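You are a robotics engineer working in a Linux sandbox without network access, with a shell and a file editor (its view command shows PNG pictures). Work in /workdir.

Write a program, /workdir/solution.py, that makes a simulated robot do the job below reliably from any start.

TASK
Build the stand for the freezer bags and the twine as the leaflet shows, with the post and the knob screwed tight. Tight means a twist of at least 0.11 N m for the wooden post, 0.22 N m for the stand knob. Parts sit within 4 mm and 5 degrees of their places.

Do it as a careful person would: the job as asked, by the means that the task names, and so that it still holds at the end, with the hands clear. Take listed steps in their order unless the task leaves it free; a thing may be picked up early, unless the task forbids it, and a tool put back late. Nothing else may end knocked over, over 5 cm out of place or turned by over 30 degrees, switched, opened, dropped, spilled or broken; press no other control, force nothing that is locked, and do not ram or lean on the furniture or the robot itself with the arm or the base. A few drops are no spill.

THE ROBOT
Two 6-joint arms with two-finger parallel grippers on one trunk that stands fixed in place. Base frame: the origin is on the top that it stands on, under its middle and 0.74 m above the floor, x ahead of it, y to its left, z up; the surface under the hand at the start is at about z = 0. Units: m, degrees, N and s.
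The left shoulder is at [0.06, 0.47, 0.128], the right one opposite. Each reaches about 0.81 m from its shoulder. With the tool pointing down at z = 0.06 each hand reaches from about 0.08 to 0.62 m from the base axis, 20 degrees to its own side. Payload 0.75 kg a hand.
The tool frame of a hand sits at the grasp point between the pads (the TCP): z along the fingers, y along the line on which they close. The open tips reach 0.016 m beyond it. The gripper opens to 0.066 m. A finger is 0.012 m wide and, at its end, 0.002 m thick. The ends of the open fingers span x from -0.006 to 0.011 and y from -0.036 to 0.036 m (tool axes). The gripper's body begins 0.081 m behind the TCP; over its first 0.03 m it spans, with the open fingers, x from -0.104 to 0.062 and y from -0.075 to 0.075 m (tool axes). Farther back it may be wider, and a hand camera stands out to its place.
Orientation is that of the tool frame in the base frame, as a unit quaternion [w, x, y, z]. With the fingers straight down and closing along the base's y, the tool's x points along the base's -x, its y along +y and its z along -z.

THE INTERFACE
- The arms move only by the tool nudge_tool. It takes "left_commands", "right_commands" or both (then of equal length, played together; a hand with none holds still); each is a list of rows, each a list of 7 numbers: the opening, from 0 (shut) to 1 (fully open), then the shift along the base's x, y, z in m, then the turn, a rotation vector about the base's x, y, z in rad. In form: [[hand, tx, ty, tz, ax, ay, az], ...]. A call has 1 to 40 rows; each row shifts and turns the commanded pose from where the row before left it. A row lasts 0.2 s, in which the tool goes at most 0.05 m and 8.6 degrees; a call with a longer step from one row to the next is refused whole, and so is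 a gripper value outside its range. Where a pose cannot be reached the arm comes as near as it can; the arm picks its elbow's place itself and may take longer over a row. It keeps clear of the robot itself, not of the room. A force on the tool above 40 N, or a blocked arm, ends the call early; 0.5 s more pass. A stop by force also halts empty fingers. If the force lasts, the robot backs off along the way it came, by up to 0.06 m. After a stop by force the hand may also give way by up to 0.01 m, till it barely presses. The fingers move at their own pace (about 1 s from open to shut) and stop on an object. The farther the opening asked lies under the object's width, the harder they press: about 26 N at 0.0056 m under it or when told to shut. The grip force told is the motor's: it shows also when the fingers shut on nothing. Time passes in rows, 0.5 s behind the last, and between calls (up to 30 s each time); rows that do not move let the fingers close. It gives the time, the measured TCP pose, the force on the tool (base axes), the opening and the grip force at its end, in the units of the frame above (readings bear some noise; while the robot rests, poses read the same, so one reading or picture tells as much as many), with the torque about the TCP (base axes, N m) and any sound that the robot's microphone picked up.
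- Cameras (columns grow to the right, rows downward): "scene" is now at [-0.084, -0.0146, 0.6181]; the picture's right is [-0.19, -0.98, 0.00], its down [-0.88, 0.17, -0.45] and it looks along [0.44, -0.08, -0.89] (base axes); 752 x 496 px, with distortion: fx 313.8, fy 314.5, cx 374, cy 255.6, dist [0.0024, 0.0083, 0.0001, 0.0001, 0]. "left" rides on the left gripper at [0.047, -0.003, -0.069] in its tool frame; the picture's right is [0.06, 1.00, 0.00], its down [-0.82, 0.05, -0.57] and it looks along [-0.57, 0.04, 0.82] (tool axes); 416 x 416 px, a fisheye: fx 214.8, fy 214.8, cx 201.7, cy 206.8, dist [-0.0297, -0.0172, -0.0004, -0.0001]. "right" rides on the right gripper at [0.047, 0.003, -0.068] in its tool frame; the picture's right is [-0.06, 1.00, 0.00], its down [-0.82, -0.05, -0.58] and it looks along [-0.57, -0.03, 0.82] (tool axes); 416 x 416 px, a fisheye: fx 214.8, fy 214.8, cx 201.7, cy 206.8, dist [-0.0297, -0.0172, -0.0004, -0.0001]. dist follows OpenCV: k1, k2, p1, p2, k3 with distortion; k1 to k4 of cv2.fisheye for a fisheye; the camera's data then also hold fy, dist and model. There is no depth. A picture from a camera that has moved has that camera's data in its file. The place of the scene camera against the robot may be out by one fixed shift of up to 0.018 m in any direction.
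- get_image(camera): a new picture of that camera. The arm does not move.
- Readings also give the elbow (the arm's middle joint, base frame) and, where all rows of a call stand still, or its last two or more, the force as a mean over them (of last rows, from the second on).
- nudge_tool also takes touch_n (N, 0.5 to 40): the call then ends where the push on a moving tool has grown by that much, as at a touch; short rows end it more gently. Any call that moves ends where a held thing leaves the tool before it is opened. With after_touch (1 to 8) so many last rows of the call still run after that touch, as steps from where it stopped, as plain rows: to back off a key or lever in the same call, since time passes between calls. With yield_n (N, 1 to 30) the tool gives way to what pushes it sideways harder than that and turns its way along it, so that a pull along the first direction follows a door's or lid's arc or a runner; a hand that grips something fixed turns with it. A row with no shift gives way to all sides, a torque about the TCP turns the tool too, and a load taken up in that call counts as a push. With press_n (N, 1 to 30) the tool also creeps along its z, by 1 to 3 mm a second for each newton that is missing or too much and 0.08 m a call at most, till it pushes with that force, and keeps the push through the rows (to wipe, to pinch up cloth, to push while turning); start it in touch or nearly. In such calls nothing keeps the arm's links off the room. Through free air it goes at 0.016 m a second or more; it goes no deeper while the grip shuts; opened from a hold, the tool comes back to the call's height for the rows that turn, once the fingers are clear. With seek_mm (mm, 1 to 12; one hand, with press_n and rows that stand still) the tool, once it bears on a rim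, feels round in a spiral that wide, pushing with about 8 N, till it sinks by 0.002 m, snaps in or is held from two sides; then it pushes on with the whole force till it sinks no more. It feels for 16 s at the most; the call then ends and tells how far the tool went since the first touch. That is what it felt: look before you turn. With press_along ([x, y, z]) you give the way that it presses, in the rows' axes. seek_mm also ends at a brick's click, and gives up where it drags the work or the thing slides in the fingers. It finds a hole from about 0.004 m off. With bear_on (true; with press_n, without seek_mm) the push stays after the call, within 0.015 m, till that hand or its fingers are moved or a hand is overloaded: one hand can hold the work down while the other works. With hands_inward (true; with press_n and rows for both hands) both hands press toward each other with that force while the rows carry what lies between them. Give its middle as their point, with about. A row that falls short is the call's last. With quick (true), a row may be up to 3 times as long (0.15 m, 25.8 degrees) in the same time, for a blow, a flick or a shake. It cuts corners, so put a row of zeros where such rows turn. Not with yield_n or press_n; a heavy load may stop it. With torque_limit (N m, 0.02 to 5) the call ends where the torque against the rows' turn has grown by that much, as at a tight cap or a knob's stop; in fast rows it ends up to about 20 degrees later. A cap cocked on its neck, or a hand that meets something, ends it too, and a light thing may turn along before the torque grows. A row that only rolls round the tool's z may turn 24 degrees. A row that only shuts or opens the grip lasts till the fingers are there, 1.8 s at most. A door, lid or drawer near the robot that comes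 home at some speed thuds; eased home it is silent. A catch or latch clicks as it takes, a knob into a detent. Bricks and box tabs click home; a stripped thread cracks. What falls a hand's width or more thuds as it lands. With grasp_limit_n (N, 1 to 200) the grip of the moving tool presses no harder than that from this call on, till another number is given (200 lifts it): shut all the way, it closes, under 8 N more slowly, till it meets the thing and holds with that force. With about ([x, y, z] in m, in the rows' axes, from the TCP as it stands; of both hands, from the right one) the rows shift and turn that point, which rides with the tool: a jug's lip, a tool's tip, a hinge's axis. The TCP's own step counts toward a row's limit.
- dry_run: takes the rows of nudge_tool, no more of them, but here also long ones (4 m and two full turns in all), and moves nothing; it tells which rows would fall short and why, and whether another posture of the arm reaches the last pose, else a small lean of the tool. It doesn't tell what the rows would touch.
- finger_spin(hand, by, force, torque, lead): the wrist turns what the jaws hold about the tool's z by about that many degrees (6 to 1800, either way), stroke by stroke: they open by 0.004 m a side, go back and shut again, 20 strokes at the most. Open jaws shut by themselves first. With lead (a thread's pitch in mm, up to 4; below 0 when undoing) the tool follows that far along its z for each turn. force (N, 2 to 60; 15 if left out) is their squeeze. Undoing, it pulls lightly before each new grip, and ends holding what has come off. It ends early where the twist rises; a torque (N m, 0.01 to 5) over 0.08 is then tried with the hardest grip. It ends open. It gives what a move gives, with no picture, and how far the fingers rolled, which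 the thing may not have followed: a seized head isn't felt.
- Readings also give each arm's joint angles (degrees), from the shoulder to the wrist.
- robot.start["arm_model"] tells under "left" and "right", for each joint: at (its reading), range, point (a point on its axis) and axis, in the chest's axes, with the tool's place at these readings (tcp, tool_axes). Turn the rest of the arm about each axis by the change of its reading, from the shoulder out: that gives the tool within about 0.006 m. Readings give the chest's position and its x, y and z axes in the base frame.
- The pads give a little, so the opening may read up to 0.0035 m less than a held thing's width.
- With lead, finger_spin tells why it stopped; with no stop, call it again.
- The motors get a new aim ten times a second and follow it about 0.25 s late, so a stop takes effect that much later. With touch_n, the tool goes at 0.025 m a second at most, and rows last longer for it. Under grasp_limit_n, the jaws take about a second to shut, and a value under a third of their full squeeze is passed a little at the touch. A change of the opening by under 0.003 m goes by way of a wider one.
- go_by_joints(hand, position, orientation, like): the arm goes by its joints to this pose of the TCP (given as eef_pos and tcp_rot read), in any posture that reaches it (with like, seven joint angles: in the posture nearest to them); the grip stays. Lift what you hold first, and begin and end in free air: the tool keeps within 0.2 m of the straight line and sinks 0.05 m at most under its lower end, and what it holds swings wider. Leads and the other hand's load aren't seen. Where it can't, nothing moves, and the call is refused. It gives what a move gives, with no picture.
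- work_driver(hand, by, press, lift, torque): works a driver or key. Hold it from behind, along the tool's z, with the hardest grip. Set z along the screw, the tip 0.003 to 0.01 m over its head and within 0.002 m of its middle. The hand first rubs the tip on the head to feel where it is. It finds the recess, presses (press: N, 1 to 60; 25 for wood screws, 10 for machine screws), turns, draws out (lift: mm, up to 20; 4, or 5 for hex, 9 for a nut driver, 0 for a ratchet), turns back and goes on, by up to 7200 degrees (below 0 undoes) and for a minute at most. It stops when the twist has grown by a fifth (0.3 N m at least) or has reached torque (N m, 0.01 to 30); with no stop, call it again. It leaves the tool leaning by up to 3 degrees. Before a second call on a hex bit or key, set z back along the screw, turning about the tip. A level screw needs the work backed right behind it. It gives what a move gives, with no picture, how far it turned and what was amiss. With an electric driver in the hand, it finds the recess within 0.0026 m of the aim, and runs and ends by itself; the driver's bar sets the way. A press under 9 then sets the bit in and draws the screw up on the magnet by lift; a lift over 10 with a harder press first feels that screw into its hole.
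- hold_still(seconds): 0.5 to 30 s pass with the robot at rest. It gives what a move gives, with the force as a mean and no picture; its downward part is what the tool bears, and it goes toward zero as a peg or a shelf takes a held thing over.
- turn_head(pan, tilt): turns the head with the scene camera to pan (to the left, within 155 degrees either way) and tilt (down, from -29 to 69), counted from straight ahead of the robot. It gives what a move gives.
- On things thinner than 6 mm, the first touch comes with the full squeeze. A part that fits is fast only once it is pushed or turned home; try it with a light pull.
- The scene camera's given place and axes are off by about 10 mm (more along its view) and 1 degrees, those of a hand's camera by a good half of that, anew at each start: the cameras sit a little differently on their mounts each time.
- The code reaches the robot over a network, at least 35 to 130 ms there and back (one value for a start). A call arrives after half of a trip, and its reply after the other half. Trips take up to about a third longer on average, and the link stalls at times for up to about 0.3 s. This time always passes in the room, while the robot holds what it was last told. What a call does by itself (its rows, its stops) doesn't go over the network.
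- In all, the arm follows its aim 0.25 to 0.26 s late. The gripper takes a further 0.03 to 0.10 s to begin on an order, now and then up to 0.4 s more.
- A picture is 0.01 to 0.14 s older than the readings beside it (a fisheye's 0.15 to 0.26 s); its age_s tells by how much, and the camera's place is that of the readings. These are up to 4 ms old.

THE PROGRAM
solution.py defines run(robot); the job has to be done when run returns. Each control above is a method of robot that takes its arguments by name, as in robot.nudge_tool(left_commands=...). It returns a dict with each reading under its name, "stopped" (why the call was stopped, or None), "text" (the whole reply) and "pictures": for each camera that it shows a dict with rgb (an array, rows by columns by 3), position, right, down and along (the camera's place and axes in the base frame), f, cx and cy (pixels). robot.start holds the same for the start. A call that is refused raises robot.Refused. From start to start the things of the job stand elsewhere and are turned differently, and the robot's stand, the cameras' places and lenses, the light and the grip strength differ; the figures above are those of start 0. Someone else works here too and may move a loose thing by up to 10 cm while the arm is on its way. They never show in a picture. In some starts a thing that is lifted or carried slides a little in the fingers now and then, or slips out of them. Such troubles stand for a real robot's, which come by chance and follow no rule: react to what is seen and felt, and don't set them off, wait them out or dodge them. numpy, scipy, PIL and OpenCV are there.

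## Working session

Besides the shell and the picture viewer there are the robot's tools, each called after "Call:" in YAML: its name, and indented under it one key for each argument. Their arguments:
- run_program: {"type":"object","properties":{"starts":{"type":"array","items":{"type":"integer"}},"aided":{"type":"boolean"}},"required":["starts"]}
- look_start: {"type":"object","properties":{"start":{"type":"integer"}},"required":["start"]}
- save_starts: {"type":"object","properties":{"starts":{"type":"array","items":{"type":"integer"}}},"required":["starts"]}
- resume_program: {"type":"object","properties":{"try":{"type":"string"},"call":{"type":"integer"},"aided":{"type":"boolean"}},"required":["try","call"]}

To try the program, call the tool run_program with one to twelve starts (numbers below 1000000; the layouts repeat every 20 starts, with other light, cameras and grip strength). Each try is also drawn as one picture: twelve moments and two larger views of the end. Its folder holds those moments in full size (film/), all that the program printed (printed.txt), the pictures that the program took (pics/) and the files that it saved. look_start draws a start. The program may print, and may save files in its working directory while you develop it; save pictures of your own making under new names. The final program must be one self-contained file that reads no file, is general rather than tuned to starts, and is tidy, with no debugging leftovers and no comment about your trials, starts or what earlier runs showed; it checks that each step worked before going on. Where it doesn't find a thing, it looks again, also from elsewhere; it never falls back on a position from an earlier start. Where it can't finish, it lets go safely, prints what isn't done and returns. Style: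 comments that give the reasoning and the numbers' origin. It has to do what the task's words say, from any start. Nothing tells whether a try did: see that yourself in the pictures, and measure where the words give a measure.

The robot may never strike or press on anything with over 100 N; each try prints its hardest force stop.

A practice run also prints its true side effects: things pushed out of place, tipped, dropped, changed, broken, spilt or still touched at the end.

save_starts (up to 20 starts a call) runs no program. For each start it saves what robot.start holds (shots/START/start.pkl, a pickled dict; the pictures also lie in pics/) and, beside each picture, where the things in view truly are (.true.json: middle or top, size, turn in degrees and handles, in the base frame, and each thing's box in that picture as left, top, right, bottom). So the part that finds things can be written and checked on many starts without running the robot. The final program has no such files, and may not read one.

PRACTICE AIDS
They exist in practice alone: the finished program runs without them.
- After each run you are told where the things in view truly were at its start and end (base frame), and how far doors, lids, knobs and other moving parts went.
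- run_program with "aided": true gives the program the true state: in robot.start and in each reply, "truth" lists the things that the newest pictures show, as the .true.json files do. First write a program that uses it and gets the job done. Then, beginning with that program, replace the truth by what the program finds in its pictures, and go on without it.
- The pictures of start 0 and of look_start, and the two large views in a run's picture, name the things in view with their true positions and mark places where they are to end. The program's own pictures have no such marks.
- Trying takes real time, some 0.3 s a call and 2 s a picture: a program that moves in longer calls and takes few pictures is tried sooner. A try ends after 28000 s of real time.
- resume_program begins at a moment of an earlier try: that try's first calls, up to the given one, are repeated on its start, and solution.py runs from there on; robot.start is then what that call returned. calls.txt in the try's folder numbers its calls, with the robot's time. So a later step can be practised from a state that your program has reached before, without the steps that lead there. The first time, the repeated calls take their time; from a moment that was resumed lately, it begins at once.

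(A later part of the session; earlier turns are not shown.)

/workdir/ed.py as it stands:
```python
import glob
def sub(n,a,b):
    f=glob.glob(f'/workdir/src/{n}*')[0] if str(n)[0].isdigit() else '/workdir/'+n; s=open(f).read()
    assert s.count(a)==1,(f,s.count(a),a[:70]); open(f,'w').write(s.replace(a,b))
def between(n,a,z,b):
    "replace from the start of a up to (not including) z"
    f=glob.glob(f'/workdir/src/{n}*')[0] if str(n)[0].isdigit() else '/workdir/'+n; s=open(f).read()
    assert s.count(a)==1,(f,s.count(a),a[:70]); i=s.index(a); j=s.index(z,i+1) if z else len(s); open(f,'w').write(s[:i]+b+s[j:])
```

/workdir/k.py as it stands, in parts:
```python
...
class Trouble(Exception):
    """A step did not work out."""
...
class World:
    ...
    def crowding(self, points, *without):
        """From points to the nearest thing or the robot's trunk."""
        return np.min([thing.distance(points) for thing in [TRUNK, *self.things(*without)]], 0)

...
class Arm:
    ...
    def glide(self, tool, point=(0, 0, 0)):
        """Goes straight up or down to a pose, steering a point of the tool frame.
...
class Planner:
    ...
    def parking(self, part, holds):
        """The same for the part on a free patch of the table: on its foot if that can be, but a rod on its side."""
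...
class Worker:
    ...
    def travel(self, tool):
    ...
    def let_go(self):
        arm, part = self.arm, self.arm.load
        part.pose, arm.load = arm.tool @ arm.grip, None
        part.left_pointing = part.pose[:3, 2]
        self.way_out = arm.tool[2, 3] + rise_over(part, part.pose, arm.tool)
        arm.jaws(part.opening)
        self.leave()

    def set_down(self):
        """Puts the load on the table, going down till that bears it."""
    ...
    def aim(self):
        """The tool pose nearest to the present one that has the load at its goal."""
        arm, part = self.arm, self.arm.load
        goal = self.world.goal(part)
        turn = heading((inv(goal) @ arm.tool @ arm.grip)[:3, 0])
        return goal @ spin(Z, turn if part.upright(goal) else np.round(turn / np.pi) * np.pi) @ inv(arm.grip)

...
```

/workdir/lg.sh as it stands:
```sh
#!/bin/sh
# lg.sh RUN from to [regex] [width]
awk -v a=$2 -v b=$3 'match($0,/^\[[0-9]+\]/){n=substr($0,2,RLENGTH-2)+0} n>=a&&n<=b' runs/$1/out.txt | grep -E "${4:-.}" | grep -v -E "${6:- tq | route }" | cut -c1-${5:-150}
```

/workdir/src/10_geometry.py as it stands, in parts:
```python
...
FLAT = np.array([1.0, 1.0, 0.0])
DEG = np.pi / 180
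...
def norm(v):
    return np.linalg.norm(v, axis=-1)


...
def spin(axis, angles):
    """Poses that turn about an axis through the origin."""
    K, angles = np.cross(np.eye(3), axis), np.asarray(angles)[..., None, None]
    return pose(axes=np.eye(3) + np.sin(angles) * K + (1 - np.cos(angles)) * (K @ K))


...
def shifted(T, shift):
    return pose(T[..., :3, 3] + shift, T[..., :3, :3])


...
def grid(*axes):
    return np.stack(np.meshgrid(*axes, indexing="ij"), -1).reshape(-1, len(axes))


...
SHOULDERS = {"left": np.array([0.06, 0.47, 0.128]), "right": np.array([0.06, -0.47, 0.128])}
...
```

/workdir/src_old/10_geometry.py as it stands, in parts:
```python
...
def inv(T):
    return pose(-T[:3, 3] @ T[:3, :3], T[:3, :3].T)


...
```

Call:
run_program:
  starts: [67,68,59,40,62,63]
  aided: true

```text
start 67: the program ran to its end; ended at 657 s after 539 calls; force stops 0; side effects: none; picture: runs/044_start67/film.png
truly, at the start (base frame, m): marble base middle [0.277, 0.049, 0.02], turned -174.0 degrees; pointed rod middle [0.295, 0.313, 0.093], turned -90.0 degrees; pointed rod middle [0.295, 0.259, 0.093], turned -90.0 degrees; freezer bag roll middle [0.234, -0.074, 0.065], turned 22.0 degrees; twine spool middle [0.392, -0.375, 0.05], turned 43.0 degrees; wooden yoke middle [0.198, -0.273, 0.021], turned -91.0 degrees; wooden post middle [0.295, 0.199, 0.085], turned 90.0 degrees; stand knob middle [0.389, 0.364, 0.012], turned -20.0 degrees; bag stand leaflet middle [0.531, -0.101, 0.133], turned -89.0 degrees; post tray middle [0.255, 0.255, 0.017], turned -90.0 degrees; refill tray middle [0.248, -0.273, 0.01], turned -91.0 degrees
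truly, at the end (base frame, m): marble base middle [0.277, 0.049, 0.02], turned -174.0 degrees; pointed rod middle [0.34, 0.056, 0.095], turned 103.0 degrees; pointed rod middle [0.213, 0.042, 0.095], turned 36.0 degrees; freezer bag roll middle [0.234, -0.074, 0.065], turned 22.0 degrees; twine spool middle [0.392, -0.375, 0.05], turned 43.0 degrees; wooden yoke middle [0.198, -0.273, 0.021], turned -91.0 degrees; wooden post middle [0.277, 0.049, 0.107], turned 81.0 degrees; stand knob middle [0.452, 0.369, 0.012], turned -59.0 degrees; bag stand leaflet middle [0.531, -0.101, 0.133], turned -89.0 degrees; post tray middle [0.255, 0.255, 0.017], turned -90.0 degrees; refill tray middle [0.248, -0.273, 0.01], turned -91.0 degrees; blue dish cloth middle [0.19, -0.748, 0.019], its own corners [[0.285, -0.809, 0.004], [0.238, -0.716, 0.002], [0.153, -0.657, 0.001], [0.149, -0.858, 0.002]], 26% lying open
[317] Trying again, since TEST drop
[415] rod tilt [(0, [0.295, 0.313, 0.093]), (0, [0.213, 0.042, 0.095])]
[452] Trying again, since TEST drop
[539] rod tilt [(0, [0.34, 0.056, 0.095]), (0, [0.213, 0.042, 0.095])]

start 68: the program ran to its end; ended at 826 s after 724 calls; force stops 0; side effects: none; picture: runs/044_start68/film.png
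truly, at the start (base frame, m): marble base middle [0.201, 0.042, 0.02], turned -60.0 degrees; pointed rod middle [0.345, 0.363, 0.093], turned -90.0 degrees; pointed rod middle [0.345, 0.309, 0.093], turned -90.0 degrees; freezer bag roll middle [0.355, -0.382, 0.065], turned -29.0 degrees; twine spool middle [0.419, -0.066, 0.05], turned -98.0 degrees; wooden yoke middle [0.273, -0.235, 0.021], turned -86.0 degrees; wooden post middle [0.345, 0.249, 0.085], turned 90.0 degrees; stand knob middle [0.442, 0.276, 0.012], turned -13.0 degrees; refill tray middle [0.323, -0.231, 0.01], turned -86.0 degrees; bag stand leaflet middle [0.594, -0.007, 0.133], turned -91.0 degrees; post tray middle [0.305, 0.305, 0.017], turned -90.0 degrees
truly, at the end (base frame, m): marble base middle [0.2, 0.043, 0.02], turned -60.0 degrees; pointed rod middle [0.168, 0.098, 0.095], turned -13.0 degrees; pointed rod middle [0.232, -0.012, 0.095], turned 83.0 degrees; freezer bag roll middle [0.355, -0.382, 0.065], turned -29.0 degrees; twine spool middle [0.419, -0.066, 0.05], turned -98.0 degrees; wooden yoke middle [0.273, -0.235, 0.021], turned -86.0 degrees; wooden post middle [0.2, 0.043, 0.107], turned 74.0 degrees; stand knob middle [0.454, 0.276, 0.012], turned -19.0 degrees; post tray middle [0.305, 0.305, 0.017], turned -90.0 degrees; refill tray middle [0.323, -0.231, 0.01], turned -86.0 degrees; blue dish cloth middle [0.24, -0.698, 0.019], its own corners [[0.335, -0.759, 0.004], [0.288, -0.667, 0.002], [0.203, -0.607, 0.001], [0.198, -0.808, 0.002]], 26% lying open
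[313] Trying again, since TEST drop
[534] rod tilt [(0, [0.345, 0.363, 0.093]), (0, [0.232, -0.012, 0.095])]
[572] Trying again, since TEST drop
[724] rod tilt [(0, [0.168, 0.098, 0.095]), (0, [0.232, -0.012, 0.095])]

start 59: the program ran to its end; ended at 688 s after 530 calls; force stops 0; side effects: bs rod0 is still touched; picture: runs/044_start59/film.png
truly, at the start (base frame, m): marble base middle [0.218, -0.001, 0.02], turned -159.0 degrees; pointed rod middle [0.302, 0.285, 0.093], turned -77.0 degrees; pointed rod middle [0.314, 0.232, 0.093], turned -77.0 degrees; freezer bag roll middle [0.276, -0.155, 0.065], turned 59.0 degrees; twine spool middle [0.127, -0.189, 0.05], turned -3.0 degrees; wooden yoke middle [0.211, -0.307, 0.021], turned -93.0 degrees; wooden post middle [0.328, 0.174, 0.085], turned 103.0 degrees; stand knob middle [0.284, 0.394, 0.012], turned 89.0 degrees; bag stand leaflet middle [0.505, -0.02, 0.133], turned -91.0 degrees; post tray middle [0.276, 0.219, 0.017], turned -77.0 degrees; refill tray middle [0.261, -0.31, 0.01], turned -93.0 degrees
truly, at the end (base frame, m): marble base middle [0.218, -0.001, 0.02], turned -159.0 degrees; pointed rod middle [0.288, 0.419, 0.276], turned -178.0 degrees; pointed rod middle [0.158, -0.024, 0.095], turned 133.0 degrees; freezer bag roll middle [0.276, -0.155, 0.065], turned 59.0 degrees; twine spool middle [0.127, -0.189, 0.05], turned -3.0 degrees; wooden yoke middle [0.211, -0.307, 0.021], turned -93.0 degrees; wooden post middle [0.218, -0.001, 0.107], turned 77.0 degrees; stand knob middle [0.281, 0.395, 0.012], turned 89.0 degrees; refill tray middle [0.261, -0.31, 0.01], turned -93.0 degrees; post tray middle [0.277, 0.219, 0.017], turned -77.0 degrees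; blue dish cloth middle [0.19, -0.748, 0.019], its own corners [[0.285, -0.809, 0.004], [0.238, -0.717, 0.002], [0.153, -0.657, 0.001], [0.148, -0.858, 0.002]], 26% lying open
[300] Trying again, since TEST drop
[322] Trying again, since the rod is not where it was
[418] rod tilt [(0, [0.303, 0.285, 0.093]), (0, [0.158, -0.024, 0.095])]
[456] Trying again, since TEST drop
[516] Trying again, since the rod is held point down
[516] Trying again, since there is no place to set the rod down
[522] Trying again, since there is no place to set the rod down
[522] Trying again, since there is no place to set the rod down
[526] Trying again, since there is no place to set the rod down
[526] Trying again, since there is no place to set the rod down
[530] Given up, since there is no place to set the rod down
[530] Trying again, since there is no place to set the rod down
[530] Not fitted: rod, bag roll, twine spool, yoke, knob

start 40: the program ran to its end; ended at 662 s after 574 calls; force stops 0; side effects: none; picture: runs/044_start40/film.png
truly, at the start (base frame, m): marble base middle [0.208, -0.012, 0.02], turned -177.0 degrees; pointed rod middle [0.341, 0.272, 0.093], turned -80.0 degrees; pointed rod middle [0.351, 0.219, 0.093], turned -80.0 degrees; freezer bag roll middle [0.209, -0.163, 0.065], turned -21.0 degrees; twine spool middle [0.383, -0.13, 0.05], turned -17.0 degrees; wooden yoke middle [0.273, -0.363, 0.021], turned -96.0 degrees; wooden post middle [0.362, 0.16, 0.085], turned 100.0 degrees; stand knob middle [0.438, -0.03, 0.012], turned 102.0 degrees; post tray middle [0.312, 0.208, 0.017], turned -80.0 degrees; bag stand leaflet middle [0.591, -0.084, 0.133], turned -91.0 degrees; refill tray middle [0.322, -0.368, 0.01], turned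 -96.0 degrees
truly, at the end (base frame, m): marble base middle [0.208, -0.012, 0.02], turned -177.0 degrees; pointed rod middle [0.272, -0.009, 0.095], turned -98.0 degrees; pointed rod middle [0.144, -0.015, 0.095], turned -66.0 degrees; freezer bag roll middle [0.209, -0.163, 0.065], turned -21.0 degrees; twine spool middle [0.383, -0.13, 0.05], turned -17.0 degrees; wooden yoke middle [0.273, -0.363, 0.021], turned -96.0 degrees; wooden post middle [0.208, -0.012, 0.107], turned -17.0 degrees; stand knob middle [0.438, -0.03, 0.012], turned 102.0 degrees; refill tray middle [0.322, -0.368, 0.01], turned -96.0 degrees; post tray middle [0.312, 0.208, 0.017], turned -80.0 degrees; bag stand leaflet middle [0.591, -0.084, 0.133], turned -91.0 degrees
[334] Trying again, since TEST drop
[443] rod tilt [(0, [0.341, 0.272, 0.093]), (0, [0.144, -0.015, 0.095])]
[483] Trying again, since TEST drop
[574] rod tilt [(0, [0.272, -0.009, 0.095]), (0, [0.144, -0.015, 0.095])]

start 62: the program ran to its end; ended at 1476 s after 983 calls; force stops 0; side effects: none; picture: runs/044_start62/film.png
truly, at the start (base frame, m): marble base middle [0.189, -0.057, 0.02], turned 39.0 degrees; pointed rod middle [0.462, 0.344, 0.093], turned -99.0 degrees; pointed rod middle [0.453, 0.29, 0.093], turned -99.0 degrees; freezer bag roll middle [0.509, -0.338, 0.065], turned -100.0 degrees; twine spool middle [0.457, -0.165, 0.05], turned -24.0 degrees; wooden yoke middle [0.305, -0.295, 0.021], turned -90.0 degrees; wooden post middle [0.443, 0.231, 0.085], turned 81.0 degrees; stand knob middle [0.477, 0.087, 0.012], turned -170.0 degrees; refill tray middle [0.355, -0.295, 0.01], turned -90.0 degrees; bag stand leaflet middle [0.644, 0.006, 0.133], turned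 -88.0 degrees; post tray middle [0.413, 0.293, 0.017], turned -99.0 degrees
truly, at the end (base frame, m): marble base middle [0.191, -0.06, 0.02], turned 37.0 degrees; pointed rod middle [0.242, -0.022, 0.095], turned -23.0 degrees; pointed rod middle [0.14, -0.098, 0.095], turned 94.0 degrees; freezer bag roll middle [0.509, -0.338, 0.065], turned -100.0 degrees; twine spool middle [0.457, -0.165, 0.05], turned -24.0 degrees; wooden yoke middle [0.305, -0.295, 0.021], turned -90.0 degrees; wooden post middle [0.191, -0.06, 0.107], turned -3.0 degrees; stand knob middle [0.477, 0.087, 0.012], turned -170.0 degrees; refill tray middle [0.355, -0.295, 0.01], turned -90.0 degrees; post tray middle [0.413, 0.293, 0.017], turned -99.0 degrees; bag stand leaflet middle [0.644, 0.006, 0.133], turned -88.0 degrees; blue dish cloth middle [0.29, -0.748, 0.019], its own corners [[0.385, -0.809, 0.004], [0.338, -0.717, 0.002], [0.253, -0.657, 0.001], [0.248, -0.858, 0.002]], 26% lying open
[311] Trying again, since TEST drop
[370] Trying again, since the rod is not where it was
[428] Trying again, since the rod is not where it was
[489] Trying again, since the rod is not where it was
[578] Trying again, since the left arm stopped: stopped in row 2 (left hand): the held thing left the tool; the commanded pose is now the measured one
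[642] Trying again, since the rod is held point down
[693] Trying again, since the fingers met something at the rod
[790] rod tilt [(0, [0.462, 0.343, 0.093]), (0, [0.14, -0.098, 0.095])]
[830] Trying again, since TEST drop
[888] Trying again, since the rod has to be gripped another way
[983] rod tilt [(0, [0.242, -0.022, 0.095]), (0, [0.14, -0.098, 0.095])]

start 63: the program ran to its end; ended at 480 s after 384 calls; force stops 0; side effects: bs rod1 is still touched; picture: runs/044_start63/film.png
truly, at the start (base frame, m): marble base middle [0.267, 0.013, 0.02], turned -67.0 degrees; pointed rod middle [0.338, 0.4, 0.093], turned -76.0 degrees; pointed rod middle [0.352, 0.347, 0.093], turned -76.0 degrees; freezer bag roll middle [0.418, -0.075, 0.065], turned -156.0 degrees; twine spool middle [0.109, -0.29, 0.05], turned -11.0 degrees; wooden yoke middle [0.284, -0.284, 0.021], turned -93.0 degrees; wooden post middle [0.366, 0.289, 0.085], turned 104.0 degrees; stand knob middle [0.425, 0.104, 0.012], turned 61.0 degrees; bag stand leaflet middle [0.575, 0.018, 0.133], turned -89.0 degrees; post tray middle [0.314, 0.334, 0.017], turned -76.0 degrees; refill tray middle [0.334, -0.286, 0.01], turned -93.0 degrees
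truly, at the end (base frame, m): marble base middle [0.267, 0.013, 0.02], turned -67.0 degrees; pointed rod middle [0.338, 0.4, 0.093], turned -76.0 degrees; pointed rod middle [0.263, 0.417, 0.265], turned -109.0 degrees; freezer bag roll middle [0.418, -0.075, 0.065], turned -156.0 degrees; twine spool middle [0.109, -0.29, 0.05], turned -11.0 degrees; wooden yoke middle [0.284, -0.284, 0.021], turned -93.0 degrees; wooden post middle [0.267, 0.013, 0.107], turned -8.0 degrees; stand knob middle [0.425, 0.104, 0.012], turned 61.0 degrees; post tray middle [0.314, 0.334, 0.017], turned -76.0 degrees; refill tray middle [0.334, -0.286, 0.01], turned -93.0 degrees; blue dish cloth middle [0.24, -0.698, 0.019], its own corners [[0.335, -0.759, 0.004], [0.288, -0.667, 0.002], [0.203, -0.607, 0.001], [0.198, -0.808, 0.002]], 26% lying open
[308] Trying again, since TEST drop
[369] Trying again, since the rod is held point down
[369] Trying again, since there is no place to set the rod down
[376] Trying again, since there is no place to set the rod down
[376] Trying again, since there is no place to set the rod down
[380] Trying again, since there is no place to set the rod down
[380] Trying again, since there is no place to set the rod down
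[384] Given up, since there is no place to set the rod down
[384] Trying again, since there is no place to set the rod down
[384] Not fitted: rod, rod, bag roll, twine spool, yoke, knob
```

```bash
cd /workdir && ./lg.sh 044_start59 456 520 '.' 170; echo; ./lg.sh 044_start63 308 372 '.' 170; echo; ./lg.sh 044_start62 311 790 'examine|plan|Trying|spot|FAILED' 150
```

```text
[460]  sight head True 0.95:141 moved (0.0 0.0) err(-6.1 0.3 0.0) tilt0 z0.0 trim (0.0 -0.0 -0.1) <0.0 0.0 0.0>
[460] survey base:6 roll:8 tray:4 tray:10 rod:18 spoo:9 yoke:10 knob:2
[471]  examine rod axis [ 0.62 -0.7   0.36] 69 err(1.9 -0.4 12.2) tilt103 z-0.002 was err(17.7 -2.6 -8.0) tilt103 z-0.002
[471]  plan seating 11.5 left grasp (-0.0 0.0 88.5) lean 30
[474]  spot rod 0.71:49 moved (-5.4 1.7 -2.4) <35.2 -40.2> err(-3.5 1.4 9.8) tilt103 z-0.002
[487]  spot rod 0.53:36 moved (0.5 -1.8 -0.3) <34.7 -40.5> err(-3.0 -0.5 9.5) tilt103 z-0.002
[499]   glide True 3/1/1.0 3/3/1.3 3/4/0.6 4/4/0.6 6/5/0.4 8/8/0.5 12/12/0.6 12/12/0.9 12/12/0.5 F -4.8
[501]  load 0.33:4/0.61:12 w 0.0085 slid (7.5 0.9 13.2) <0.0 0.0 -0.0> err(-11.5 10.8 3.8) tilt103 z0.058
[505]  load 0.77:15/0.77:15 w 0.0088 slid (-0.0 -0.8 0.0) <-0.0 0.0 0.0> err(-5.7 10.6 -12.1) tilt171 z0.079
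[505]  sight left True 0.92:164 moved (-0.2 0.7) err(-6.3 1.0 0.0) tilt0 z0.0 trim (-0.7 -0.0 0.2) <-0.1 -0.0 0.0>
[514]   glide True 3/3/1.0 3/3/0.4 6/7/0.6 6/6/0.5 3/3/0.8 3/4/1.0 F 1.1
[516]  load 0.66:13/0.77:15 w 0.0088 slid (0.1 1.1 0.0) <0.0 -0.0 -0.0> err(-5.7 9.1 -11.3) tilt172 z0.053
[516]  sight left True 0.94:170 moved (0.1 0.1) err(-6.2 1.0 0.0) tilt0 z0.0 trim (-0.2 -0.0 -0.2) <-0.1 -0.1 0.0>
Trying again, since the rod is held point down
Trying again, since there is no place to set the rod down
[517]  SLIDE rod (0.1 -6.7 -1.0) tilt 172 142 w 0.0088 rows 19
[520]  sight head True 0.95:141 moved (0.0 -0.0) err(-6.1 1.0 0.0) tilt0 z0.0 trim (-0.0 0.0 -0.0) <0.0 -0.0 -0.0>
[520]   find leaflet 0.57  2.7s
[520] survey base:6 roll:8 tray:4 tray:10 rod:None spoo:8 yoke:9 knob:2

[312]  sight head True 0.92:164 moved (-0.2 -0.0) err(-0.3 4.0 0.0) tilt0 z0.0 trim (-0.1 -0.1 -0.1) <-0.0 -0.0 -0.0>
[312]   find leaflet 0.47  2.3s
[312] survey base:4 roll:6 tray:3 tray:7 rod:1 rod:3 spoo:6 yoke:6 knob:5
[323]  examine rod axis [0.95 0.29 0.12] 83 err(-4.2 3.5 2.1) tilt95 z-0.003 was err(-1.3 -0.5 2.0) tilt95 z-0.003
[323]  plan seating 15.5 left grasp (0.0 0.0 115.0) lean 60
[326]  spot rod 0.55:38 moved (1.6 0.2 -2.3) <54.4 16.5> err(-2.7 3.8 -0.2) tilt95 z-0.003
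[336]  spot rod 0.64:44 moved (0.5 0.6 -1.1) <54.5 16.0> err(-2.1 4.4 -1.2) tilt95 z-0.003
[340]   glide False 3/3/0.7 3/3/0.7 3/2/1.2 F 1.9
[356]   glide True 3/1/0.9 3/3/1.2 3/3/0.1 4/3/0.8 5/5/1.2 8/8/1.1 12/11/1.9 12/11/1.4 12/12/0.3 3/3/0.9 F -4.7
[358]  load 0.76:14/0.76:14 w 0.009 slid (0.3 -0.1 0.3) <-0.0 0.0 0.0> err(-3.1 3.5 -0.9) tilt95 z0.057
[362]  load 0.67:12/0.61:11 w 0.009 slid (0.1 -0.5 0.2) <-0.0 0.0 0.0> err(1.1 2.5 0.0) tilt178 z0.04
[362]  sight left True 0.97:180 moved (-2.7 -0.0) err(-3.0 4.0 0.0) tilt0 z0.0 trim (-0.8 0.2 -0.0) <0.0 0.2 -0.1>
[363]   glide True 2/1/0.7 F -2.9
[367]   glide True 2/1/2.0 F -0.7
[369]  load 0.50:9/0.67:12 w 0.009 slid (0.3 -0.5 0.2) <-0.0 0.0 0.0> err(-0.6 3.9 0.1) tilt179 z0.04
[369]  sight left True 0.68:68 moved (0.3 -0.0) err(-2.7 3.9 0.0) tilt0 z0.0 trim (0.0 0.0 -0.2) <-0.1 0.1 0.0>
Trying again, since the rod is held point down
Trying again, since there is no place to set the rod down
[371]  SLIDE rod (-5.3 3.0 -3.2) tilt 142 119 w 0.009 rows 18

[370]   FAILED examine 0.26:12/0.24:10
Trying again, since the rod is not where it was
[428]   FAILED examine 0.71:28/0.54:22
Trying again, since the rod is not where it was
[489]   FAILED examine 0.10:6/0.08:5
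Trying again, since the rod is not where it was
[548]  examine rod axis [-0.98 -0.18  0.09] 85 err(33.5 8.4 1.7) tilt86 z0.003 was err(-1.8 -3.0 0.0) tilt86 z0.003
[548]  plan seating 13.2 left grasp (0.0 0.0 115.0) lean 45
[552]  spot rod 0.80:45 moved (-2.7 -0.7 -0.3) <-56.0 -11.1> err(30.8 7.8 1.5) tilt86 z0.003
[563]  spot rod 0.64:37 moved (-1.5 -0.4 0.1) <-56.0 -11.0> err(29.3 7.4 1.6) tilt86 z0.003
Trying again, since the left arm stopped: stopped in row 2 (left hand): the held thing left the tool; the commanded pose is now the measured one
[596]  examine rod axis [ 0.98  0.17 -0.04] 92 err(4.4 1.0 1.2) tilt86 z0.002 was err(-22.6 -4.5 0.0) tilt86 z0.002
[596]  plan seating 16.8 left grasp (-4.3 0.0 91.0) lean 60
[599]  spot rod 0.81:55 moved (-1.6 -0.4 -2.0) <56.5 9.2> err(2.8 0.6 -0.8) tilt86 z0.002
[608]  spot rod 0.83:58 moved (0.3 0.5 -0.5) <56.5 9.2> err(3.2 1.1 -1.3) tilt86 z0.002
Trying again, since the rod is held point down
[675]  examine rod axis [-0.49  0.87 -0.04] 93 err(-0.3 13.6 3.8) tilt90 z-0.002 was err(-6.4 5.6 -0.7) tilt90 z-0.002
[675]  plan seating 23.8 left grasp (10.4 -0.0 94.5) lean 60
[679]  spot rod 0.80:55 moved (-3.4 -9.7 -3.8) <-28.3 49.8> err(-3.7 3.9 -0.1) tilt90 z-0.002
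[690]  spot rod 0.86:60 moved (-0.6 0.0 -1.3) <-28.2 49.9> err(-4.3 3.9 -1.3) tilt90 z-0.002
Trying again, since the fingers met something at the rod
[716]  examine rod axis [-0.5   0.87  0.  ] 90 err(-2.9 0.9 0.2) tilt90 z-0.002 was err(-2.9 0.4 -1.3) tilt90 z-0.002
[716]  plan seating 32.3 left grasp (8.2 2.2 97.0) lean 45
[719]  spot rod 0.89:62 moved (0.4 0.3 -0.3) <-28.7 49.6> err(-2.5 1.2 -0.1) tilt90 z-0.002
[728]  spot rod 0.74:50 moved (-0.1 0.1 -0.2) <-28.8 49.5> err(-2.6 1.3 -0.3) tilt90 z-0.002
[790]  spot rod 0.81:45 moved (-0.1 -0.1 -0.7) <0.1 0.1> err(-4.4 -0.3 -1.2) tilt0 z0.006
```

```bash
cd /workdir && python3 - <<'E'
from ed import *
between(70,'    def set_down(self):','    def aim(self):','''    def set_down(self):
        """Puts the load on the table, or as near to it as the fingertips allow."""
        arm, part = self.arm, self.arm.load
        for height in np.linspace(0, 0.03, 6):
            (cost,), (tool,) = self.planner.parking(part, inv(arm.grip)[None], height)
            if cost < np.inf:
                self.travel(shifted(tool, Z * 0.04))
                arm.glide(shifted(tool, -Z * 0.004), arm.grip[:3, 3])
                return self.let_go()
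        raise Trouble(f"there is no place to set the {part.name} down")

''')
between(60,'    def parking(self','        costs, tools = map(','''    def parking(self, part, holds, height=0.0):
        """The same for the part over a free patch of the table: on its foot if that can be, but a rod on its side."""
        places = grid(np.arange(0.05, 0.46, 0.02), np.arange(-0.5, 0.51, 0.02), [0.01])
        off_reach = np.abs(norm((places - SHOULDERS[self.arm.side]) * FLAT) - 0.33)
        place = places[np.argmax(np.minimum(self.world.crowding(places, part), 0.12) - 0.5 * off_reach)]
        lying = [spin(Z, turn * DEG) @ rest for rest in part.rests[1:] for turn in range(0, 360, 60)]
        rests = shifted(np.array(part.rests[:1] + lying), place * FLAT + Z * height)
''')
E
cat src/10_geometry.py src/35_hand.py; sed -n 1,173p src/30_shapes.py
```

```text
import cv2
import numpy as np
from numpy.linalg import inv
from scipy.sparse.csgraph import dijkstra
from scipy.spatial.transform import Rotation

# ---------------------------------------------------------------- geometry
# Poses are 4 x 4 matrices in the robot's base frame; lengths are in m, angles in rad.

X, Y, Z = np.eye(3)
FLAT = np.array([1.0, 1.0, 0.0])
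DEG = np.pi / 180


def first(entry):
    return entry[0]


def norm(v):
    return np.linalg.norm(v, axis=-1)


def unit(v):
    v = np.asarray(v, float)
    return v / np.maximum(norm(v), 1e-12)[..., None]


def rot(vector):
    return cv2.Rodrigues(np.asarray(vector, float))[0]


def rotvec(matrix):
    return Rotation.from_matrix(matrix).as_rotvec()


def swing(a, b):
    """The shortest rotation vector that takes the direction a to b."""
    axis = np.cross(a, b)
    return unit(axis) * np.arctan2(norm(axis), np.dot(a, b))


def heading(v):
    return np.arctan2(v[..., 1], v[..., 0])


def pose(position=(0, 0, 0), axes=np.eye(3)):
    """One pose, or a stack of them."""
    T = np.zeros(np.broadcast_shapes(np.shape(position)[:-1], np.shape(axes)[:-2]) + (4, 4))
    T[..., :3, :3], T[..., :3, 3], T[..., 3, 3] = axes, position, 1
    return T


def spin(axis, angles):
    """Poses that turn about an axis through the origin."""
    K, angles = np.cross(np.eye(3), axis), np.asarray(angles)[..., None, None]
    return pose(axes=np.eye(3) + np.sin(angles) * K + (1 - np.cos(angles)) * (K @ K))


def apply(T, points):
    """Points carried by a pose; by a stack of poses, one set of points for each."""
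    origin = T[..., None, :3, 3] if T.ndim > 2 else T[:3, 3]
    return np.asarray(points, float) @ np.swapaxes(T[..., :3, :3], -1, -2) + origin


def shifted(T, shift):
    return pose(T[..., :3, 3] + shift, T[..., :3, :3])


def turned(T, vector, pivot):
    R = rot(vector)
    return pose(pivot - R @ pivot, R) @ T


def moved(T, step, pivot):
    """T turned by step[3:] about the pivot and then shifted by step[:3]."""
    return shifted(turned(T, step[3:], pivot), step[:3])


def gap(A, B, pivot):
    """The step for moved() that takes the pose A to B."""
    D = B @ inv(A)
    return np.r_[apply(D, pivot) - pivot, rotvec(D[:3, :3])]


def grid(*axes):
    return np.stack(np.meshgrid(*axes, indexing="ij"), -1).reshape(-1, len(axes))


# ---------------------------------------------------------------- kinematics
# Link lengths and ranges as robot.start["arm_model"] gives them. The six joints are waist,
# shoulder, elbow, forearm roll, wrist pitch and wrist roll, all counted as on the right arm.

SHOULDERS = {"left": np.array([0.06, 0.47, 0.128]), "right": np.array([0.06, -0.47, 0.128])}
UPPER_ARM, CRANK = np.hypot(0.3, 0.0596), np.arctan2(0.0596, 0.3)
FOREARM, HAND = 0.3, 0.1997
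# The working ranges also stay clear of the stretched elbow and of the straight wrist, where
# small moves of the tool would call for large ones of the joints.
JOINT_LOW = np.array([-170, -70, 36, -150, 15, -165]) * DEG
JOINT_HIGH = np.array([170, 66, 160, 150, 120, 165]) * DEG
JOINT_AXES = np.array([Z, Y, Y, Z, Y, Z])
DOWN = np.diag([-1.0, 1.0, -1.0])


def chain(side, q):
    """The frames of the six joints, each turned by its own angle."""
    waist, shoulder, elbow, twist, pitch, roll = np.moveaxis(q, -1, 0)
    frames = [pose(SHOULDERS[side]) @ spin(Z, waist)]
    for link in (spin(Y, shoulder + CRANK), pose(Z * UPPER_ARM) @ spin(Y, elbow - CRANK),
                 pose(Z * FOREARM) @ spin(Z, twist), spin(Y, pitch), spin(Z, roll) @ pose(Z * HAND)):
        frames.append(frames[-1] @ link)
    return frames


def forward(side, q):
    return chain(side, q)[-1]


def joints(side, T):
    """Joint angles for tool poses, elbow up. Out of reach gives the stretched arm."""
    w = T[..., :3, 3] - HAND * T[..., :3, 2] - SHOULDERS[side]
    bend = np.arccos(np.clip((norm(w) ** 2 - UPPER_ARM**2 - FOREARM**2) / (2 * UPPER_ARM * FOREARM), -1, 1))
    lift = np.arctan2(FOREARM * np.sin(bend), UPPER_ARM + FOREARM * np.cos(bend))
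    waist, shoulder, elbow = heading(w), np.arctan2(norm(w[..., :2]), w[..., 2]) - lift - CRANK, bend + CRANK
    M = spin(Y, -shoulder - elbow) @ spin(Z, -waist) @ T
    return np.stack([waist, shoulder, elbow, heading(M[..., 2]), np.arccos(np.clip(M[..., 2, 2], -1, 1)),
                     np.arctan2(M[..., 2, 1], -M[..., 2, 0])], -1)


def aimed(bearing, lean, roll):
    """Tool axes: fingers down, leaned so that they point toward the bearing, then rolled."""
    return rot(Z * bearing) @ rot(-Y * lean) @ DOWN @ rot(Z * roll)


# ---------------------------------------------------------------- the hand

FULL_OPENING, FINGERTIP = 0.066, 0.016
# Spheres (x, y, z, radius; tool frame) that cover one finger, with y counted from its pad ...
FINGER_BALLS = np.array([(3, 1, 12, 4), (-1, 3, 3, 5), (5, 3, 3, 5), (-4, 6, -7, 7), (7, 6, -7, 7),
                         (-7, 10, -20, 9), (9, 10, -20, 9), (-11, 15, -35, 12), (11, 15, -35, 12),
                         (-13, 18, -52, 15), (13, 18, -52, 15), (-9, 18, -72, 15), (9, 18, -72, 15)]) / 1000
# ... and the rest of the hand: the fingers' rail, the camera, the body, its motor and the wrist.
HAND_BALLS = np.array([*grid([-9, 9], range(-63, 64, 21), [-94], [16]), (51, 0, -87, 12), (32, 0, -90, 8),
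                       (-15, 0, -115, 34), (-62, 0, -128, 22), (-97, -12, -120, 24), (-97, 12, -120, 24),
                       (0, 0, -160, 42), (0, 0, -200, 40)]) / 1000
LINK_BALLS = grid([0], [0], np.linspace(0, 0.27, 7), [0.042])

# The cameras' nominal places in the tool frame, from the robot's description.
MOUNTS = {"left": pose([0.0471, -0.0028, -0.068], rot([-0.4899, -0.4618, 1.4603])),
          "right": pose([0.047, 0.0028, -0.0677], rot([-0.4691, -0.498, 1.575]))}


class Fingers:
    """Both fingers at an opening, in the tool frame."""

    # Straight edges of one finger, triangulated from hand-camera pictures: both ends in mm
    # (y from the pad), the number of samples, and the side on which the room shows.
    EDGES = [((6.1, 0.1, 16.1), (-0.5, 0.0, 16.0), 4, Z),
             ((-2.89, 0.28, 13.25), (-23.41, 5.93, -44.77), 24, -X),
             ((17.55, 22.82, -31.84), (8.73, 2.97, 12.77), 20, Z),
             ((8.81, 5.85, -38.9), (9.42, 7.95, -45.5), 6, -X),
             ((13.77, 6.95, -47.69), (18.67, 7.56, -52.94), 8, -Z),
             ((17.58, 7.82, -55.82), (8.04, 7.62, -55.91), 8, Z),
             ((-18.51, 7.49, -57.55), (-19.04, 7.71, -61.97), 4, -X)]
    # Corners of a hull round that finger, in the same frame.
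    HULL = [(8, -0.5, 17), (-2, -0.5, 17), (8, 3, 17), (-28, 6, -57), (-20, 6, -80),
            (27, 6, -52), (27, 6, -80), (24, 34, -47), (24, 34, -80)]

    def __init__(self, width):
        self.width = width

    def both(self, millimetres):
        points = np.array(millimetres) / 1000 + Y * self.width / 2
        return points, points * [1, -1, 1]

    def outline(self, eye=None):
        return np.concatenate([line(*ends, count, outward, DARKER)
                               for a, b, count, outward in self.EDGES for ends in self.both([a, b])])

    def hide(self, view, tool):
        """Marks the fingers as blind in their camera's view."""
        for corners in self.both(self.HULL):
            between = corners[:, None, None] + (corners - corners[:, None])[:, :, None] * np.linspace(0, 1, 5)[:, None]
            hull = cv2.convexHull(view.project(apply(tool, between.reshape(-1, 3))).astype(np.int32))
            cv2.fillConvexPoly(view.blind, hull, 1)
            cv2.polylines(view.blind, [hull], True, 1, 5)


def find_mount(view, side, width):
    """Where the camera truly sits on the tool (up to 13 mm off), from the open fingers."""
    view.pose = MOUNTS[side]
    fingers = Fingers(width)
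    shifts = grid(*[np.arange(-0.016, 0.0161, 0.002)] * 3)
    outlines = np.repeat(fingers.outline()[None, ::2], len(shifts), 0)
    outlines[:, :, 0] += shifts[:, None]
    guess = pose(shifts[edge_merit(view, outlines, 4).argmax()])
    fit = Fit(view, fingers, guess, doubt(0.005, 0.6 * DEG), pivot=view.eye, reach=10)
    return fit.support, inv(fit.pose) @ MOUNTS[side]


# ---------------------------------------------------------------- shapes
# A shape's frame sits in the middle of its underside, z up. Each gives the distance of points
# to it, and its outline as seen from an eye.


def solid(*beyond):
    """The distance to a solid, from how far a point lies beyond each pair of its faces."""
    return np.sqrt(sum(np.maximum(b, 0) ** 2 for b in beyond)) + np.minimum(np.max(beyond, 0), 0)


class Round:
    """A turned part, given by the corners (radius, height; in mm) of its profile from the foot up.

    It may have bores (their radii at the foot and the top), and stripes (heights at which its side
    changes colour)."""

    def __init__(self, *corners, bores=(0, 0), stripes=()):
        self.corners = np.array(corners) / 1000
        self.radius, self.height = self.corners.max(0)
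        self.width = 2 * self.radius
        self.body = self.corners[self.corners[:, 0] > 0.35 * self.radius, 1].max()  # its height without a stud
        self.bores, self.stripes = np.array(bores) / 1000, np.array(stripes) / 1000

    def distance(self, p):
        r, z = np.hypot(p[..., 0], p[..., 1]), p[..., 2]
        return np.min([solid(r - radius, np.abs(z - height / 2) - height / 2)
                       for radius, height in ((self.radius, self.body), self.corners[-1])], 0)

    def outline(self, eye):
        radii, heights = self.corners.T
        # Each face of the profile shows within an angle to either side of the eye's bearing.
        outward, upward = np.diff(np.r_[0, radii, 0]), np.r_[0, np.diff(heights), 0]
        beside = np.r_[0, radii] + outward * (eye[2] - np.r_[heights[0], heights]) / (upward + 1e-9)
        shown = np.arccos(np.clip(beside / (norm(eye[:2]) + 1e-9), -1, 1))
        slopes = np.arctan2(upward, outward)
        pieces = [arc(Z * height, bore, 14 * (bore > 0 and shows), contrast=DARKER)
                  for bore, height, shows in zip(self.bores, (0, self.height), (eye[2] < 0, eye[2] > self.height))]
        for sign in (-1, 1):
            # The outline runs along a face where that turns away, and from face to face along a rim.
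            for k, (radius, height) in enumerate(self.corners):
                half, side = abs(shown[k + 1] - shown[k]) / 2, rot(Z * sign * shown[k])[:, 0]
                if 0.3 < shown[k] < np.pi - 0.3:
                    ends = side * radii[k - 1] + Z * heights[k - 1], side * radius + Z * height
                    pieces.append(line(*ends, int(np.sqrt(upward[k] / 0.0003)), side))
                if slopes[k + 1] > slopes[k]:
                    count, middle = round(half * (3 + radius / 0.003)), sign * (shown[k] + shown[k + 1]) / 2
                    pieces.append(arc(Z * height, radius, count, middle, half))
        for height in self.stripes:
            half = 0.8 * np.arccos(self.radius / max(norm(eye[:2]), self.radius))
            pieces.append(arc(Z * height, self.radius, int(8 * half), 0, half))
        return placed(spin(Z, heading(eye)), np.concatenate(pieces))

    def balls(self):
        """Spheres (x, y, z, radius) that fill it: a row along its axis, or rings if it is stout."""
        size = min(self.radius, 0.008)
        ring = arc(0 * Z, self.radius - size, 8 if self.radius > size else 1)[:, 0]
        heights = np.linspace(size, self.height - size, int(self.height / 0.012) + 1)
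        return np.array([[x, y, z, size] for z in heights for x, y, _ in ring])


class Slab:
    """A flat block, long along its x, with holes (x, radius) on its middle line."""

    def __init__(self, length, width, height, holes=(), hole_contrast=DARKER):
        self.length, self.width, self.height = length, width, height
        self.holes, self.hole_contrast = holes, hole_contrast

    def distance(self, p):
        return solid(np.abs(p[..., 0]) - self.length / 2, np.abs(p[..., 1]) - self.width / 2,
                     np.abs(p[..., 2] - self.height / 2) - self.height / 2)

    def sides(self):
        """For each side: its outward direction, its foot's middle and half its straight span."""
        half = np.array([self.length, self.width, 0]) / 2
        return [(side, side * half, along * (0.95 * half - 0.003))
                for side, along in ((X, Y), (-X, Y), (Y, X), (-Y, X))]

    def outline(self, eye):
        pieces = [arc(X * x + Z * self.height, radius, 16, contrast=self.hole_contrast)
                  for x, radius in self.holes]
        for side, foot, span in self.sides():
            top = foot + Z * self.height
            # A side face that shows as a sliver (0.3 to 4 px) blurs its two edges into one.
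            face = norm(np.cross(unit(np.cross(foot - eye, span)), unit(np.cross(top - eye, span))))
            face *= np.sign((eye - foot) @ side)
            for middle in [top] if face < 0.0015 else [top, foot] if face > 0.018 else []:
                pieces.append(line(middle - span, middle + span, int(norm(span) / 0.0027), side))
        return np.concatenate(pieces)

    def balls(self):
        size = self.height / 2
        return grid(np.linspace(-1, 1, 15) * (self.length / 2 - size),
                    np.linspace(-1, 1, 3) * (self.width / 2 - size), [size], [size])


class Tray(Slab):
    """A floor with a low rim, of which only the upper edge shows well."""

    FLOOR, RIM = 0.004, 0.01

    def distance(self, p):
        beyond = np.maximum(np.abs(p[..., 0]) - self.length / 2, np.abs(p[..., 1]) - self.width / 2)
        return np.minimum(solid(beyond, p[..., 2] - self.FLOOR),
                          solid(np.abs(beyond + 0.003) - 0.003, p[..., 2] - self.height))

    def outline(self, eye):
        return np.concatenate([line(foot + Z * self.height - span, foot + Z * self.height + span, 24, side)
                               for side, foot, span in self.sides()])


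class Balls:
    """Spheres, as rows of x, y, z and radius."""

    def __init__(self, rows):
        self.rows = np.array(rows, float)

    def distance(self, p):
        centres = self.rows[:, :3]
        squares = norm(p)[..., None] ** 2 - 2 * p @ centres.T + norm(centres) ** 2
        return np.min(np.sqrt(np.abs(squares)) - self.rows[:, 3], -1)


class Thing:
    """A shape at a pose."""

    def __init__(self, shape, T):
        self.shape, self.pose = shape, T

    @property
    def foot(self):
        return self.pose[:3, 3]

    def distance(self, points):
        return self.shape.distance(apply(inv(self.pose), points))


class Upper:
    """The outline of a shape above a height."""

    def __init__(self, shape, height):
        self.shape, self.height = shape, height

    def outline(self, eye):
        whole = self.shape.outline(eye)
        return whole[whole[:, 0, 2] > self.height]


class Group:
    """Things fixed to each other. The first ones give the outline; the others only take up room."""

    def __init__(self, outlined, others=()):
        self.outlined, self.others = list(outlined), list(others)

    def distance(self, p):
        return np.min([member.distance(p) for member in self.outlined + self.others], 0)

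    def outline(self, eye):
        pieces = []
        for member in self.outlined:
            outline = placed(member.pose, member.shape.outline(apply(inv(member.pose), eye)))
            rest = [other for other in self.outlined + self.others if other is not member]
            pieces.append(outline[in_sight(eye, outline[:, 0], rest)])
        return np.concatenate(pieces)


# ---------------------------------------------------------------- the kit
# Sizes are measured in close pictures. Colours are ranges for View.likeness.

SOCKET_X, SOCKET_FLOOR, BASE_TOP = 0.064, 0.006, 0.026
MARBLE = Slab(0.216, 0.104, 0.024, [(-SOCKET_X, 0.0086), (SOCKET_X, 0.0086)], LESS_BLUE)
YOKE = Slab(0.168, 0.036, 0.010, [(-SOCKET_X, 0.006), (0, 0.005), (SOCKET_X, 0.006)])
STUD = Round((4, 0), (4, 40))
POST = Round((12, 0), (12, 140), (4, 140), (4, 162))
```

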